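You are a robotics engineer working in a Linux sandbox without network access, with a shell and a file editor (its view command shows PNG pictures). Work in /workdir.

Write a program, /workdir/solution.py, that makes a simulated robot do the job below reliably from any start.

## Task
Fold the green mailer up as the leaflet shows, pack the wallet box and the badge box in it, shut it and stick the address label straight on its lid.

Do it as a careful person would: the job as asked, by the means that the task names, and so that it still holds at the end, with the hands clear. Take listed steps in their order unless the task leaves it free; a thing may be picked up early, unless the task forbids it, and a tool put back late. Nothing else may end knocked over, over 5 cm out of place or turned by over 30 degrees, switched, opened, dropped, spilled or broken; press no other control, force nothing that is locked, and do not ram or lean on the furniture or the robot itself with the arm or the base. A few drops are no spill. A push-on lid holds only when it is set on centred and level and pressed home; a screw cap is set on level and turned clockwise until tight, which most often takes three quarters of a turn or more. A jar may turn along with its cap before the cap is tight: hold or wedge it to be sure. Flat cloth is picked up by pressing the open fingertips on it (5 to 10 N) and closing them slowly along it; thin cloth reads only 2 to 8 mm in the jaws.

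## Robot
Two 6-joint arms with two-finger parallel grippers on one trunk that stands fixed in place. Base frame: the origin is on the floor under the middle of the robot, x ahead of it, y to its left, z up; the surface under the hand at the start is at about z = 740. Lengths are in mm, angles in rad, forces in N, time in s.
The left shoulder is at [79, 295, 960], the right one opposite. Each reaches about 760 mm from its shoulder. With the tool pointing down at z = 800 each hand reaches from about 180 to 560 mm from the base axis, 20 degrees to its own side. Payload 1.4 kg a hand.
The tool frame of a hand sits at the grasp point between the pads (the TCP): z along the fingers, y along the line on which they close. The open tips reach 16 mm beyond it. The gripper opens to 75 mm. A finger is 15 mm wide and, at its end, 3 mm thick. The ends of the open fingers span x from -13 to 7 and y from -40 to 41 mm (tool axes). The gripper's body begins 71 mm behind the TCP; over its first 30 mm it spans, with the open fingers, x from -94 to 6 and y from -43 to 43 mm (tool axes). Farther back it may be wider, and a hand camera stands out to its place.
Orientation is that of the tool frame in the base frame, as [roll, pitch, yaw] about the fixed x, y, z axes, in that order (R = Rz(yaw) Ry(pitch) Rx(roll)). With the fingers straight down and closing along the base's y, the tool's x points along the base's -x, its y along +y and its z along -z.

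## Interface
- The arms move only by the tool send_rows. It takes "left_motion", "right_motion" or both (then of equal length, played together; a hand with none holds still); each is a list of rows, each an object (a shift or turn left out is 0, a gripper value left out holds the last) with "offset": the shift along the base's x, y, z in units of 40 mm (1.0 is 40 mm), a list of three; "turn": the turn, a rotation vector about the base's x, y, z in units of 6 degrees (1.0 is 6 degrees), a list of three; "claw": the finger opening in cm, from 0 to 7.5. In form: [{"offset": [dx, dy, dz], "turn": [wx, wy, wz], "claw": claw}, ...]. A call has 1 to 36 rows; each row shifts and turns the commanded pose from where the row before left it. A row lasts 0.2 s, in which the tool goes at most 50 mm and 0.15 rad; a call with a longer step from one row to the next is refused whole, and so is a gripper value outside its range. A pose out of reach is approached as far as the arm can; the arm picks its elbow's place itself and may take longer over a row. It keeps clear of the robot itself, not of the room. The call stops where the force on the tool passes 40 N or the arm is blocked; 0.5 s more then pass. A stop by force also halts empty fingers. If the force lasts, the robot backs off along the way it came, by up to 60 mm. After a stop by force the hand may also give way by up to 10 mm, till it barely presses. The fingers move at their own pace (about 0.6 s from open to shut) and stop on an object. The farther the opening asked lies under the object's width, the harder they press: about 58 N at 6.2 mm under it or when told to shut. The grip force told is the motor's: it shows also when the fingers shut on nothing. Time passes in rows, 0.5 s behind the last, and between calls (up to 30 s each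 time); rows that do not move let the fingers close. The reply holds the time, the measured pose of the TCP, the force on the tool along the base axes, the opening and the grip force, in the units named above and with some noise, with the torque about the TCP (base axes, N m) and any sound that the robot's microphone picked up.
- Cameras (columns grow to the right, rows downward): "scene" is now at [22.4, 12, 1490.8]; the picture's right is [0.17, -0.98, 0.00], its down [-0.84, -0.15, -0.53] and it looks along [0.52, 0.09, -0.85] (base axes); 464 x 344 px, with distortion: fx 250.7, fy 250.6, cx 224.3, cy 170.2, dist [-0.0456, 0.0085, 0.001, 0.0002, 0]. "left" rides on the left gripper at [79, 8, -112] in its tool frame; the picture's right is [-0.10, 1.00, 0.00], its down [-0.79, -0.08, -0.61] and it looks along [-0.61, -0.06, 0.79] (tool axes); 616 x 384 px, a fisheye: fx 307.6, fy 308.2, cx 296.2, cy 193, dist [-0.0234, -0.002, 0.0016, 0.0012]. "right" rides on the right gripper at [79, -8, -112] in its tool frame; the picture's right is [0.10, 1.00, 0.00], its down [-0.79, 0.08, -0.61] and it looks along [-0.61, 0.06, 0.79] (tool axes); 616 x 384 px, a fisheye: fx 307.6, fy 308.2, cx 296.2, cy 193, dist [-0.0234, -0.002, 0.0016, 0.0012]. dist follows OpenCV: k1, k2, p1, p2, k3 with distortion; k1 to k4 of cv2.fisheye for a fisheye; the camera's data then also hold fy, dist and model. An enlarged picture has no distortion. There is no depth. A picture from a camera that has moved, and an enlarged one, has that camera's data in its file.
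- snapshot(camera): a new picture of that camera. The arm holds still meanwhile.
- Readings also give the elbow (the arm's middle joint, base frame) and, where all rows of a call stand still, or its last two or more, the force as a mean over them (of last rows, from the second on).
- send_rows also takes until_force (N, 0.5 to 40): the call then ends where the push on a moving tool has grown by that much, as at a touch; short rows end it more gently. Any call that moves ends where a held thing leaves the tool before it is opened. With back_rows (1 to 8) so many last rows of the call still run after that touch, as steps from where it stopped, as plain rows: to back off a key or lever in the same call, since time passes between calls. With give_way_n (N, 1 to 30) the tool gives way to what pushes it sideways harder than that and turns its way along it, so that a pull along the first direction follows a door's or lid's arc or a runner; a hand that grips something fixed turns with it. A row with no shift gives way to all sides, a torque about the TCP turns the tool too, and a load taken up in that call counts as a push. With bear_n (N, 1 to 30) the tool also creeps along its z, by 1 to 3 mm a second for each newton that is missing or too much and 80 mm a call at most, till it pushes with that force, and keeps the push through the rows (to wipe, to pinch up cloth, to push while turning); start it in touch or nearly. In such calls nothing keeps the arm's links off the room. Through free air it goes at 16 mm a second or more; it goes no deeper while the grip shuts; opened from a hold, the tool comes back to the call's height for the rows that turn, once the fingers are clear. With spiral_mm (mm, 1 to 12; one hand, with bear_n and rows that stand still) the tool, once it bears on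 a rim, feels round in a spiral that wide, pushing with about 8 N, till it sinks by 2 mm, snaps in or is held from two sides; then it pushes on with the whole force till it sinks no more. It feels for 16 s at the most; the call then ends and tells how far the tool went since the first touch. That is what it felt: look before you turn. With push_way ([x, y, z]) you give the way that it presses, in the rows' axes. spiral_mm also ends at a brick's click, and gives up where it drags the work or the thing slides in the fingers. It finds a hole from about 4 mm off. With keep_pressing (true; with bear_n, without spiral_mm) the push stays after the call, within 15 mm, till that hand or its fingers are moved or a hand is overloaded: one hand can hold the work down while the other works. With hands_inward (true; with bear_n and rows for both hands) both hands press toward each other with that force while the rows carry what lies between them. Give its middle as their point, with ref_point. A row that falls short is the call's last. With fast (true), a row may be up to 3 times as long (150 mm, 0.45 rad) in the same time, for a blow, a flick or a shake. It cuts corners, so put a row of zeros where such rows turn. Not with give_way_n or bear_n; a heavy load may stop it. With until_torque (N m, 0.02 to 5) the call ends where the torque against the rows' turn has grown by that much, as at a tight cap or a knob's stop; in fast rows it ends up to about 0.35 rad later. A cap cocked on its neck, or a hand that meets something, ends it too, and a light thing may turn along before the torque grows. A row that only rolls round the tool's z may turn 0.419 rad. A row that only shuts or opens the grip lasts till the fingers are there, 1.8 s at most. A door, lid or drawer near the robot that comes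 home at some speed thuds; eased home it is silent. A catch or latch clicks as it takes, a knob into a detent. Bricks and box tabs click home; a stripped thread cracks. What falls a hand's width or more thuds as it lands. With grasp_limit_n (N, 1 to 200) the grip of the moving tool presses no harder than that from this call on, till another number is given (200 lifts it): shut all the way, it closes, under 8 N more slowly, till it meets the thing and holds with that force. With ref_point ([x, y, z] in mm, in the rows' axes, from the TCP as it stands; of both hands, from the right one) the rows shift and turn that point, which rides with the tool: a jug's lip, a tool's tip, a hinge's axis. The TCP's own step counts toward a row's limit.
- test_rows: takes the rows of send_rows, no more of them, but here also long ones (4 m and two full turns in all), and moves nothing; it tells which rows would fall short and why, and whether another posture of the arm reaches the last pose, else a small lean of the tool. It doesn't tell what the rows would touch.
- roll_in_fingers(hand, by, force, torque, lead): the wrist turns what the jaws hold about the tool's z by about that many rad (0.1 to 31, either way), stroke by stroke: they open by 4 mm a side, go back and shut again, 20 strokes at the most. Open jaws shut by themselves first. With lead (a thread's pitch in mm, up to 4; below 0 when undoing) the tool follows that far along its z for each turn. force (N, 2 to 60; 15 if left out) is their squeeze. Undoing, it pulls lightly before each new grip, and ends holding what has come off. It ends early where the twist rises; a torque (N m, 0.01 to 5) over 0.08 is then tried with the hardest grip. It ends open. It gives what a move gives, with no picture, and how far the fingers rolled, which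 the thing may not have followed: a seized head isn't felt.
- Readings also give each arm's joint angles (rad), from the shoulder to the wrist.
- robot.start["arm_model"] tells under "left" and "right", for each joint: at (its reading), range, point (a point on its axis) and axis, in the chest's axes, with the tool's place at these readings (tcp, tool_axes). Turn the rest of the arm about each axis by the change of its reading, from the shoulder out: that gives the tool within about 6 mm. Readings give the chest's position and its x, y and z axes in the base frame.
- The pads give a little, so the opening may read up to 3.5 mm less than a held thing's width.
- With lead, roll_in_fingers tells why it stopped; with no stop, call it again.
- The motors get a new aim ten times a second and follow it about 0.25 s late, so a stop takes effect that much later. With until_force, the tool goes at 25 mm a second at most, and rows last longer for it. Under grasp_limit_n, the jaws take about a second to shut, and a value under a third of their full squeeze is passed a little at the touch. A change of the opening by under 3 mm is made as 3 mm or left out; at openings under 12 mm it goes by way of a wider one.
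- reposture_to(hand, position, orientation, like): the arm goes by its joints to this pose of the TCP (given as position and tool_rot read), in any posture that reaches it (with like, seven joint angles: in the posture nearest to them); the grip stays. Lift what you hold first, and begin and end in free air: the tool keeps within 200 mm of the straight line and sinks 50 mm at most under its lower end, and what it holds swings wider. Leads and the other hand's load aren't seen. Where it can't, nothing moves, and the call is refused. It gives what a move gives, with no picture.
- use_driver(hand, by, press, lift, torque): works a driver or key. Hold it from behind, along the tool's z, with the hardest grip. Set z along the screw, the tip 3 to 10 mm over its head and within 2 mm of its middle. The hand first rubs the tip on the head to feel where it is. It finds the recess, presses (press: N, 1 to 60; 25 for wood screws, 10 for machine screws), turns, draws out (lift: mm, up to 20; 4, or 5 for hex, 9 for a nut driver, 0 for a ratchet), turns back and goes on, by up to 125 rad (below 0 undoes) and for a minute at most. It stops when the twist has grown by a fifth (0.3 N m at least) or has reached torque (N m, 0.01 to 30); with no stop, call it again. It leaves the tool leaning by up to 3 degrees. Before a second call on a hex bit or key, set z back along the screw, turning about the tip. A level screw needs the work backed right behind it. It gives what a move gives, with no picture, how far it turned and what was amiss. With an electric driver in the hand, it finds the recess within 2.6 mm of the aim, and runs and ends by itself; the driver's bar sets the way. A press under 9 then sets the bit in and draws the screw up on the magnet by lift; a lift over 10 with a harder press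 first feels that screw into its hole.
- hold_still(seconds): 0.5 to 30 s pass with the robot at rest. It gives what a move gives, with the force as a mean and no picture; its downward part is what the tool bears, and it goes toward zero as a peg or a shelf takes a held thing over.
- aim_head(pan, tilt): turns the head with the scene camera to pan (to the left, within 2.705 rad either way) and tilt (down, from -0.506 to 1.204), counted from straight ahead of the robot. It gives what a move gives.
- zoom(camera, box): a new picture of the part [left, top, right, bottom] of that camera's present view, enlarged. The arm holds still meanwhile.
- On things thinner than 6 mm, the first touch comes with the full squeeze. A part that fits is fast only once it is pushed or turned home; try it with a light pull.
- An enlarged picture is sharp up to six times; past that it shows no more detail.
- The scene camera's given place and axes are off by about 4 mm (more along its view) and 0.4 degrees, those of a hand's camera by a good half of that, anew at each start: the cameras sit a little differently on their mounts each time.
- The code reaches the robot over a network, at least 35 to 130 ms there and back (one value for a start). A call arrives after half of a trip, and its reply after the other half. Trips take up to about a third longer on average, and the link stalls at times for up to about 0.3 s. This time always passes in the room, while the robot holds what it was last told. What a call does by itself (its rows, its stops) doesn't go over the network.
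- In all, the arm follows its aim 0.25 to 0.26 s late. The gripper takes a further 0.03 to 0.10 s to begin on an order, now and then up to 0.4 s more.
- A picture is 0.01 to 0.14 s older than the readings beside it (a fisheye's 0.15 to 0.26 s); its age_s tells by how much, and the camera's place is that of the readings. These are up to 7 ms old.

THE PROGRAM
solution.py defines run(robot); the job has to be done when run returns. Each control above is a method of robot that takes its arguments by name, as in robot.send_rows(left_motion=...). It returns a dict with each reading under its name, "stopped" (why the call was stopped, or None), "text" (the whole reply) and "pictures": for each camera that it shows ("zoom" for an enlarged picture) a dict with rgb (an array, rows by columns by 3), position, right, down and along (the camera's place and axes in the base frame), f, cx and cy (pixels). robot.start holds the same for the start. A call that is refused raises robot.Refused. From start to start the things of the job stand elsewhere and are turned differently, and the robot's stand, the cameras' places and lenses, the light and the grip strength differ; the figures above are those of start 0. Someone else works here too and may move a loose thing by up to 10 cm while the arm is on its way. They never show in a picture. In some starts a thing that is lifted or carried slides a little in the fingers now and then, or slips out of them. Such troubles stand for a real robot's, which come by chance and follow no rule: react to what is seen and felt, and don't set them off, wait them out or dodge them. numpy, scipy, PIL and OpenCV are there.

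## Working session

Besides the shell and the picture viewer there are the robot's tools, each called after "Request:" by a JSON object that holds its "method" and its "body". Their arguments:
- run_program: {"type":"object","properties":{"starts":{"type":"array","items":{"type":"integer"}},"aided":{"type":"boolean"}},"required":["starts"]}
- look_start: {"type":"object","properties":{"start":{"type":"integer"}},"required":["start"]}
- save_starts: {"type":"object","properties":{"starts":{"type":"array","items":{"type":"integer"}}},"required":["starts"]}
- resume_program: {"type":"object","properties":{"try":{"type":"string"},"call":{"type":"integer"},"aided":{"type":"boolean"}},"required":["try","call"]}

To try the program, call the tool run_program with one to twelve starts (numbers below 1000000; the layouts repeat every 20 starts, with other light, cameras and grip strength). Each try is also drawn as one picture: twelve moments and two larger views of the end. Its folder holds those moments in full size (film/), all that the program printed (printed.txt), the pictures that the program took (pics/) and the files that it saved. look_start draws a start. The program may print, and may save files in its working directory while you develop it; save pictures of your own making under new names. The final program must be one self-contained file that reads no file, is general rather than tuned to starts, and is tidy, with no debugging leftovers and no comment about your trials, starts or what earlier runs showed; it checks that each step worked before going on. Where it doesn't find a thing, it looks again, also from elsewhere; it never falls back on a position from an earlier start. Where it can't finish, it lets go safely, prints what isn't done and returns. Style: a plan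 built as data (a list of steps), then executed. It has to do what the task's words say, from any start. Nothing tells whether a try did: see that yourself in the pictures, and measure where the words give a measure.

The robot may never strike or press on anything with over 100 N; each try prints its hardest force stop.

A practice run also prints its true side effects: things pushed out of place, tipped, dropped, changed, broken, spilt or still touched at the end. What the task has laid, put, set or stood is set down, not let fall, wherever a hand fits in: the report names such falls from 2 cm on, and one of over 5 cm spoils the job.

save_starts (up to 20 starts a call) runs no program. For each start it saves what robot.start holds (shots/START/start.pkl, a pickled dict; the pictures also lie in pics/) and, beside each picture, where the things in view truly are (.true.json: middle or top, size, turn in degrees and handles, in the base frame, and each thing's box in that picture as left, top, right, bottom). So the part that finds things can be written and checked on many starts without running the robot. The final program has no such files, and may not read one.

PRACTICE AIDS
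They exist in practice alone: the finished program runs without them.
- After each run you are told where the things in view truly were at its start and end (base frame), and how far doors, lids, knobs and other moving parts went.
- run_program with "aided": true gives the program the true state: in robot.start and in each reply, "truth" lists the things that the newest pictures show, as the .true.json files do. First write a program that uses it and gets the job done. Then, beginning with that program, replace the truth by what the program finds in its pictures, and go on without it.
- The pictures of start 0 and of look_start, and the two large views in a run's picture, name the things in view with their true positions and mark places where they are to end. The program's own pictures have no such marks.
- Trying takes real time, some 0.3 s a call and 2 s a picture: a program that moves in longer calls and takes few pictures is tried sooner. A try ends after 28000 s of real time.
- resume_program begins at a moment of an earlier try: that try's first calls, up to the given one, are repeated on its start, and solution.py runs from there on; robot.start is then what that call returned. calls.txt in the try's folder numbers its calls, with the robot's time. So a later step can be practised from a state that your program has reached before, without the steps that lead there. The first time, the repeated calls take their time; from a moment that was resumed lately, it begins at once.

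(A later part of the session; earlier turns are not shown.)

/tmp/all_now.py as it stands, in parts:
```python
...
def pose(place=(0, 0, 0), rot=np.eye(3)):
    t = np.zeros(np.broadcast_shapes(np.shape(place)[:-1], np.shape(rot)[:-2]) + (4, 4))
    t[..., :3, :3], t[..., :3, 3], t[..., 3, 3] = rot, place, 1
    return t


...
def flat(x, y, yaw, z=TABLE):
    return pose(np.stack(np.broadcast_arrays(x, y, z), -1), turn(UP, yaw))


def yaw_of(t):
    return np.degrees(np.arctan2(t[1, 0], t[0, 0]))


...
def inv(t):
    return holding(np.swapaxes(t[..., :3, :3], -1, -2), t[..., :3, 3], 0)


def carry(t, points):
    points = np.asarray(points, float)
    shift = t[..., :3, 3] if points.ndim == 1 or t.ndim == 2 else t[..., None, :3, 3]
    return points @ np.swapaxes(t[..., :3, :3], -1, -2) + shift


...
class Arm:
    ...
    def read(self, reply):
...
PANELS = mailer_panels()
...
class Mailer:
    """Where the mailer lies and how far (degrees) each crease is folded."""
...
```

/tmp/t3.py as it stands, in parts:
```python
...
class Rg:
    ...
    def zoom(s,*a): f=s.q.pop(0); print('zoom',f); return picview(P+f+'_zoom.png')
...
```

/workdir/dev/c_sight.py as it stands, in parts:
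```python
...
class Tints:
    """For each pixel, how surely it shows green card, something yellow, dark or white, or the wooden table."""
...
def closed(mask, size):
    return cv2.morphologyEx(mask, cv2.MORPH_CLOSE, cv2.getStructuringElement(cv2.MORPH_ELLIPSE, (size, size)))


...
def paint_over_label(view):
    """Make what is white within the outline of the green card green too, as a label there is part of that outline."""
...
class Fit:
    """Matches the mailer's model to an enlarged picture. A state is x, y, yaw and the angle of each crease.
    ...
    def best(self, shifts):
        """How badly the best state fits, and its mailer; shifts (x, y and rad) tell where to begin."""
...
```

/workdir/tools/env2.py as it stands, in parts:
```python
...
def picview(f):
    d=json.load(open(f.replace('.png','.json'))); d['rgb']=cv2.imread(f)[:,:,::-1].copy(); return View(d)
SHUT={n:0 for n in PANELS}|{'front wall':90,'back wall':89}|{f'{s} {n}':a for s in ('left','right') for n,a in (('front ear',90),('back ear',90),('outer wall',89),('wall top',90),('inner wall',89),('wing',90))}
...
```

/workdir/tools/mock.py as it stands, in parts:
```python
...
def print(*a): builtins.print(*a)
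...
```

View /tmp/m1.png

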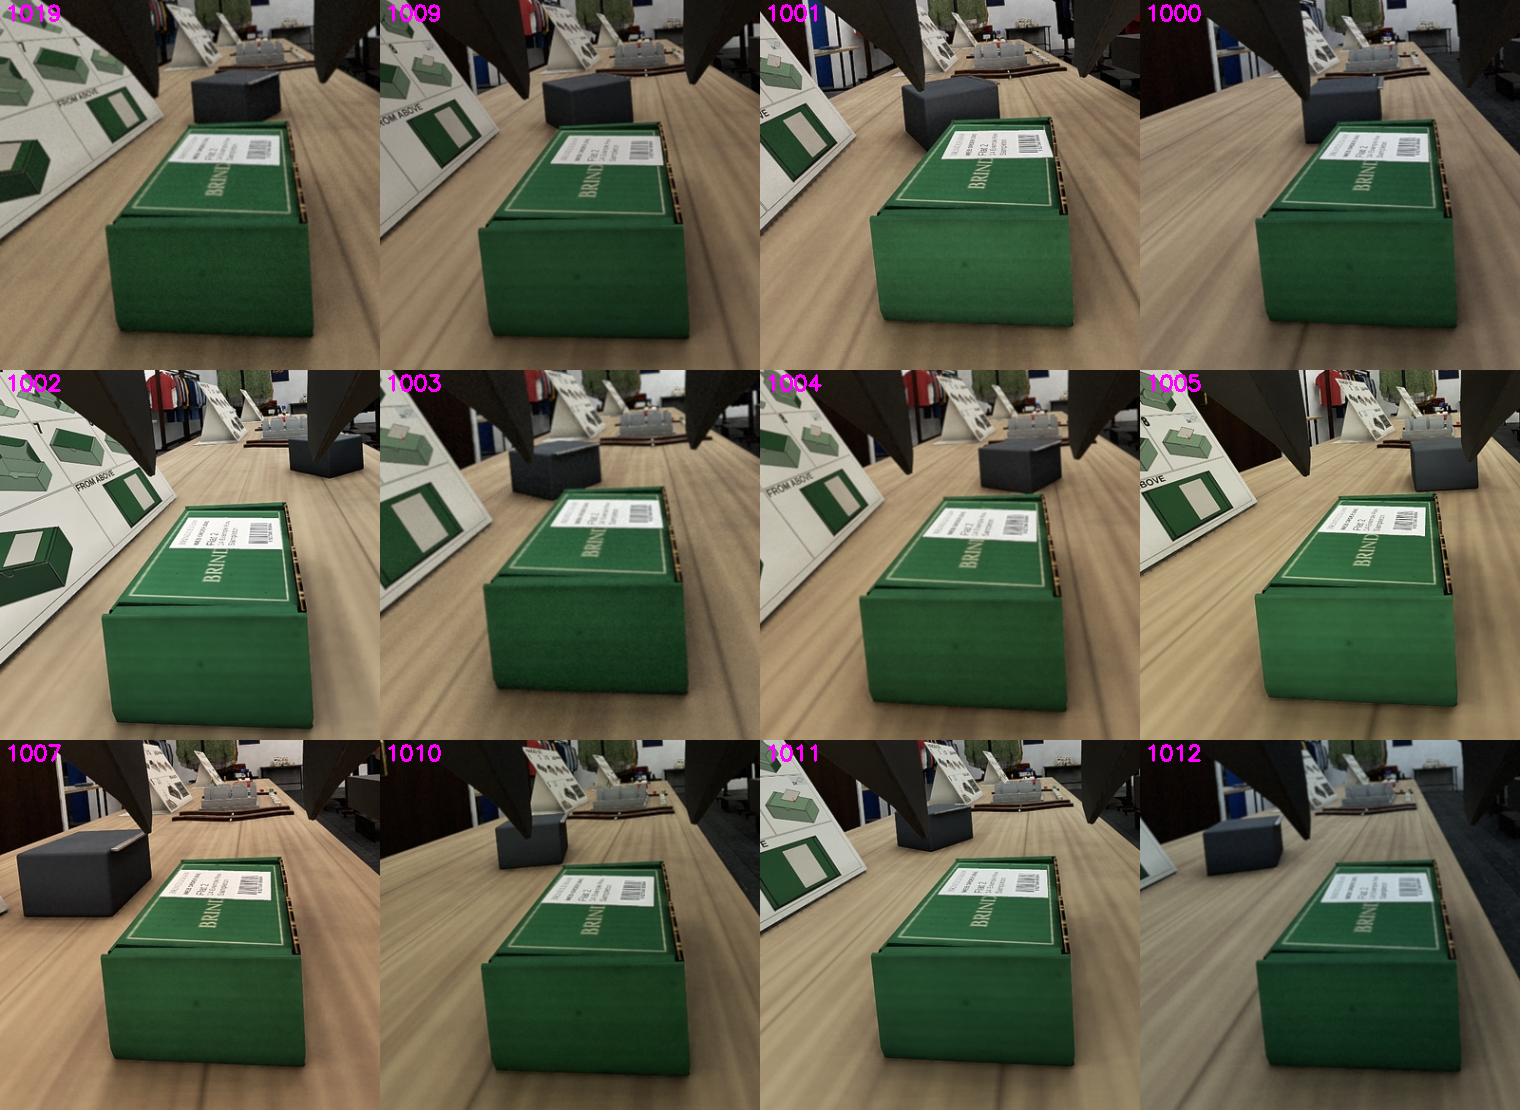

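View /tmp/m2.png

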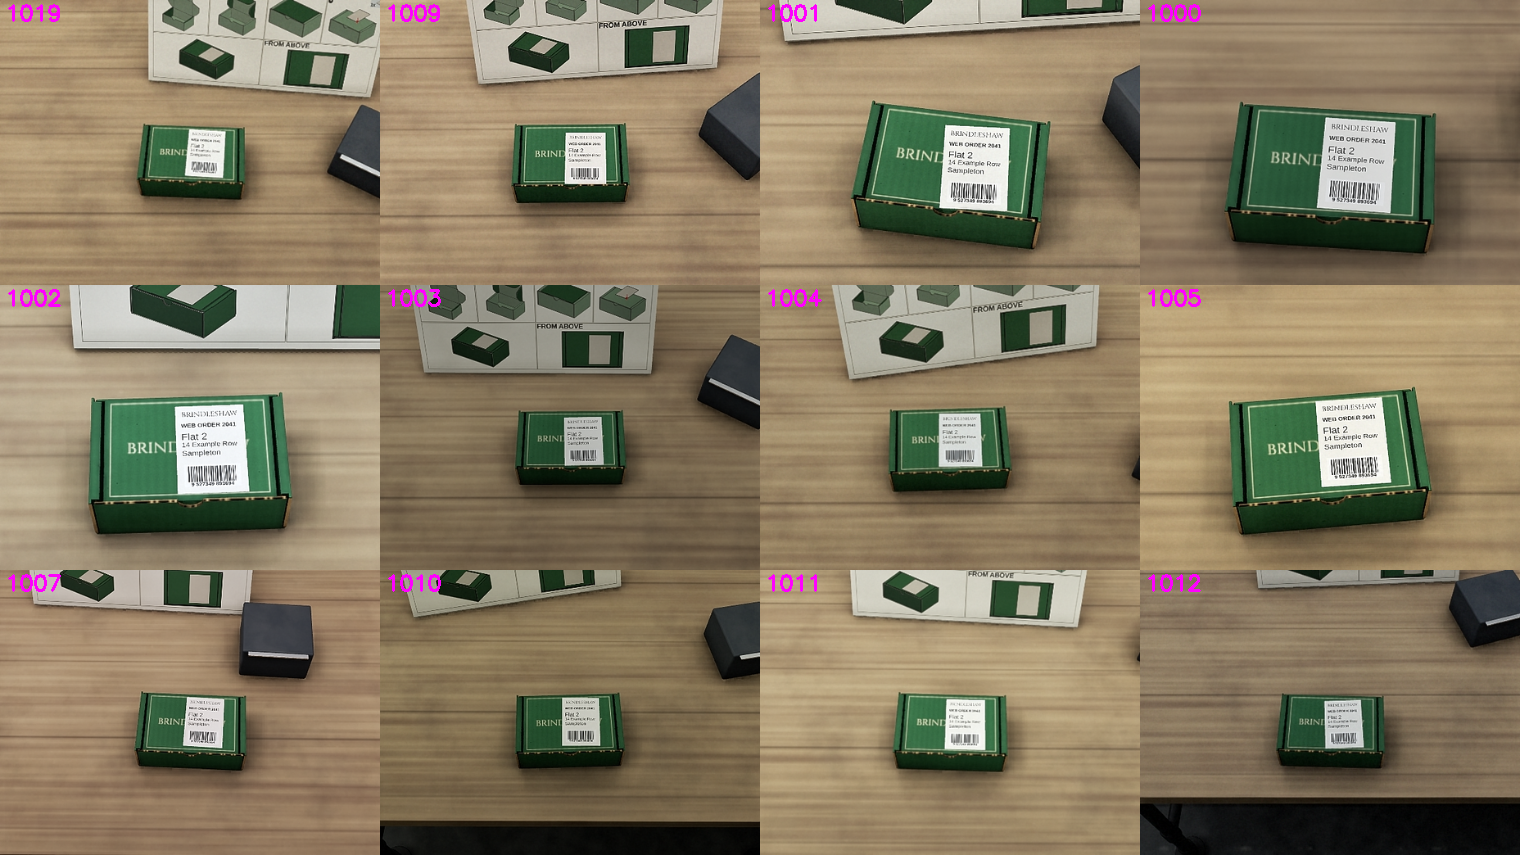

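```bash
cd /workdir; cat > /tmp/t4.py <<'E'
exec(open('/workdir/tools/env2.py').read())
def rect(mask,v,z):
    c=max(cv2.findContours(mask.astype(np.uint8),cv2.RETR_EXTERNAL,cv2.CHAIN_APPROX_NONE)[0],key=cv2.contourArea)[:,0].astype(float)
    d=np.c_[(c-v.centre)/v.focal,np.ones(len(c))]@v.pose[:3,:3].T; o=v.pose[:3,3]
    return (o+d*((z-o[2])/d[:,2:]))[:,:2]
tiles=[]
for d in sorted(glob.glob('/workdir/runs/12[345]_start*'),key=lambda d:(d[14:17],int(d.split('start')[1]))):
    if 'labelled' not in open(d+'/printed.txt').read(): continue
    z=sorted(glob.glob(d+'/pics/*zoom.png'))
    f=[f for f in z if cv2.imread(f).shape[0]<400][-1]; v=picview(f)
    t=Tints(v); g=closed((t.green>.5).astype(np.uint8),5); cs=cv2.findContours(g,cv2.RETR_EXTERNAL,cv2.CHAIN_APPROX_NONE)[0]
    mid=np.array(v.rgb.shape[1::-1])/2
    c=max(cs,key=lambda c:cv2.contourArea(c)-60*np.linalg.norm(c[:,0].mean(0)-mid)); hull=cv2.fillConvexPoly(0*g,cv2.convexHull(c),1)
    L=rect(closed(((t.white>.5)*hull).astype(np.uint8),5),v,800); r=cv2.minAreaRect(L.astype(np.float32)); la=(r[2]+45)%90-45
    G=rect(hull,v,801); c0=G.mean(0); best=None
    m=Mailer(flat(*c0,la-90),SHUT|{'lid':91,'flap':88}); v2=picview(f); paint_over_label(v2)
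    mis,mm=Fit(v,m,(),set(PANELS)).best([(0,0,0),(10,0,0),(-10,0,0)])
    p=carry(inv(mm.place),(*r[0],800))
    print(d[14:],'skew %.1f'%(la-90-yaw_of(mm.place)),'at',p[:2].round(),'size',np.round(sorted(r[1])),'misfit %.3f'%mis)
E
python3 /tmp/t4.py; python3 - <<'E'
import cv2,glob,numpy as np
S=[1019,1009,1001,1000,1002,1003,1004,1005,1007,1010,1011,1012]
t=[]
for s in S:
    pick=None
    for f in sorted(glob.glob(f'/workdir/runs/125_start{s}/pics/*zoom.png')):
        im=cv2.imread(f)
        if im.shape[0]>400: continue
        h=cv2.cvtColor(im,cv2.COLOR_BGR2HSV); y=((h[...,0]>15)&(h[...,0]<32)&(h[...,1]>170)&(h[...,2]>90))[100:280,120:340].sum()
        if y>2500: pick=im
    im=cv2.resize(pick,(300,225)); cv2.putText(im,str(s),(5,20),0,.7,(255,0,255),2); t.append(im)
cv2.imwrite('/tmp/m1.png',np.vstack([np.hstack(t[i:i+4]) for i in (0,4,8)]))
E
```

```text
123_start900 skew 0.6 at [29.  1.] size [79. 95.] misfit 0.011
123_start902 skew -0.0 at [-0.  1.] size [ 93. 136.] misfit 0.029
123_start903 skew -0.2 at [-0.  0.] size [ 95. 137.] misfit 0.015
123_start904 skew 0.1 at [0. 1.] size [ 95. 138.] misfit 0.016
123_start905 skew -0.0 at [0. 1.] size [ 95. 138.] misfit 0.020
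123_start907 skew -0.2 at [28.  1.] size [78. 92.] misfit 0.045
123_start908 skew 0.1 at [-1.  4.] size [ 89. 138.] misfit 0.020
123_start909 skew 1.0 at [15. 10.] size [66. 73.] misfit 0.021
123_start910 skew -0.6 at [16. -4.] size [66. 89.] misfit 0.017
123_start911 skew 0.0 at [-0.  1.] size [ 94. 137.] misfit 0.018
124_start913 skew 0.1 at [0. 2.] size [ 99. 137.] misfit 0.023
124_start914 skew 0.2 at [1. 1.] size [ 95. 105.] misfit 0.015
124_start915 skew -0.5 at [29. -3.] size [78. 87.] misfit 0.029
124_start916 skew -0.2 at [1. 1.] size [ 94. 107.] misfit 0.037
124_start917 skew -0.0 at [22.  4.] size [63. 87.] misfit 0.032
124_start918 skew -3.7 at [23. 10.] size [64. 89.] misfit 0.012
124_start921 skew 0.9 at [20.  1.] size [63. 93.] misfit 0.024
124_start926 skew -0.1 at [1. 1.] size [ 95. 105.] misfit 0.039
124_start928 skew 0.4 at [-0. -0.] size [ 95. 103.] misfit 0.045
125_start1000 skew -0.0 at [0. 1.] size [ 94. 136.] misfit 0.017
125_start1001 skew 0.7 at [28. -1.] size [80. 97.] misfit 0.023
125_start1002 skew 0.3 at [21. -1.] size [64. 89.] misfit 0.034
125_start1003 skew -0.3 at [16. -3.] size [71. 88.] misfit 0.022
125_start1004 skew -2.1 at [-0.  1.] size [ 94. 103.] misfit 0.031
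125_start1005 skew -0.2 at [0. 1.] size [ 94. 137.] misfit 0.024
125_start1007 skew -0.5 at [1. 1.] size [ 94. 105.] misfit 0.030
125_start1009 skew -0.2 at [23. -6.] size [63. 87.] misfit 0.025
125_start1010 skew -1.9 at [0. 1.] size [ 92. 101.] misfit 0.039
125_start1011 skew 0.4 at [2. 1.] size [ 93. 107.] misfit 0.030
125_start1012 skew 3.2 at [ 0. -1.] size [ 93. 103.] misfit 0.024
125_start1019 skew -1.4 at [1. 2.] size [ 93. 104.] misfit 0.030
```

View /tmp/m1.png

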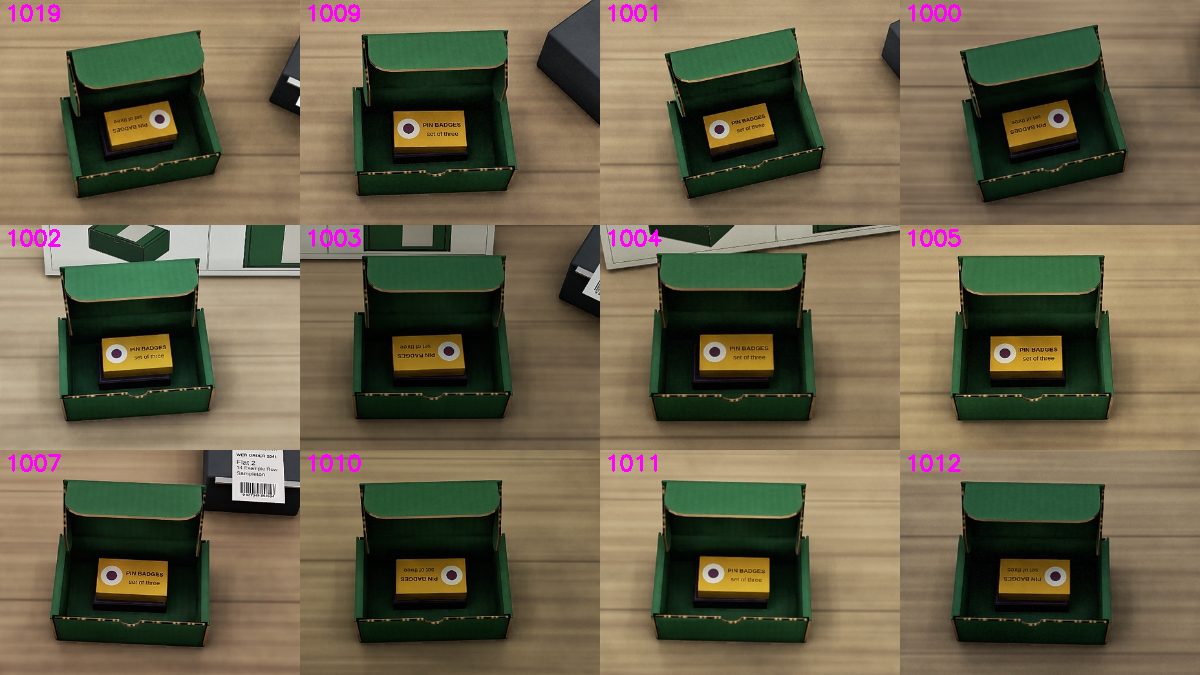

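```bash
cd /workdir && cmp solution.py tools/clean_v3.py && echo same && python -c "import ast;ast.parse(open('solution.py').read());print('parses')" && wc -l solution.py && grep -nE "open\(|imread|imwrite|np\.load|pickle|truth|\.save\(" solution.py | head
```

```text
same
parses
2734 solution.py
```

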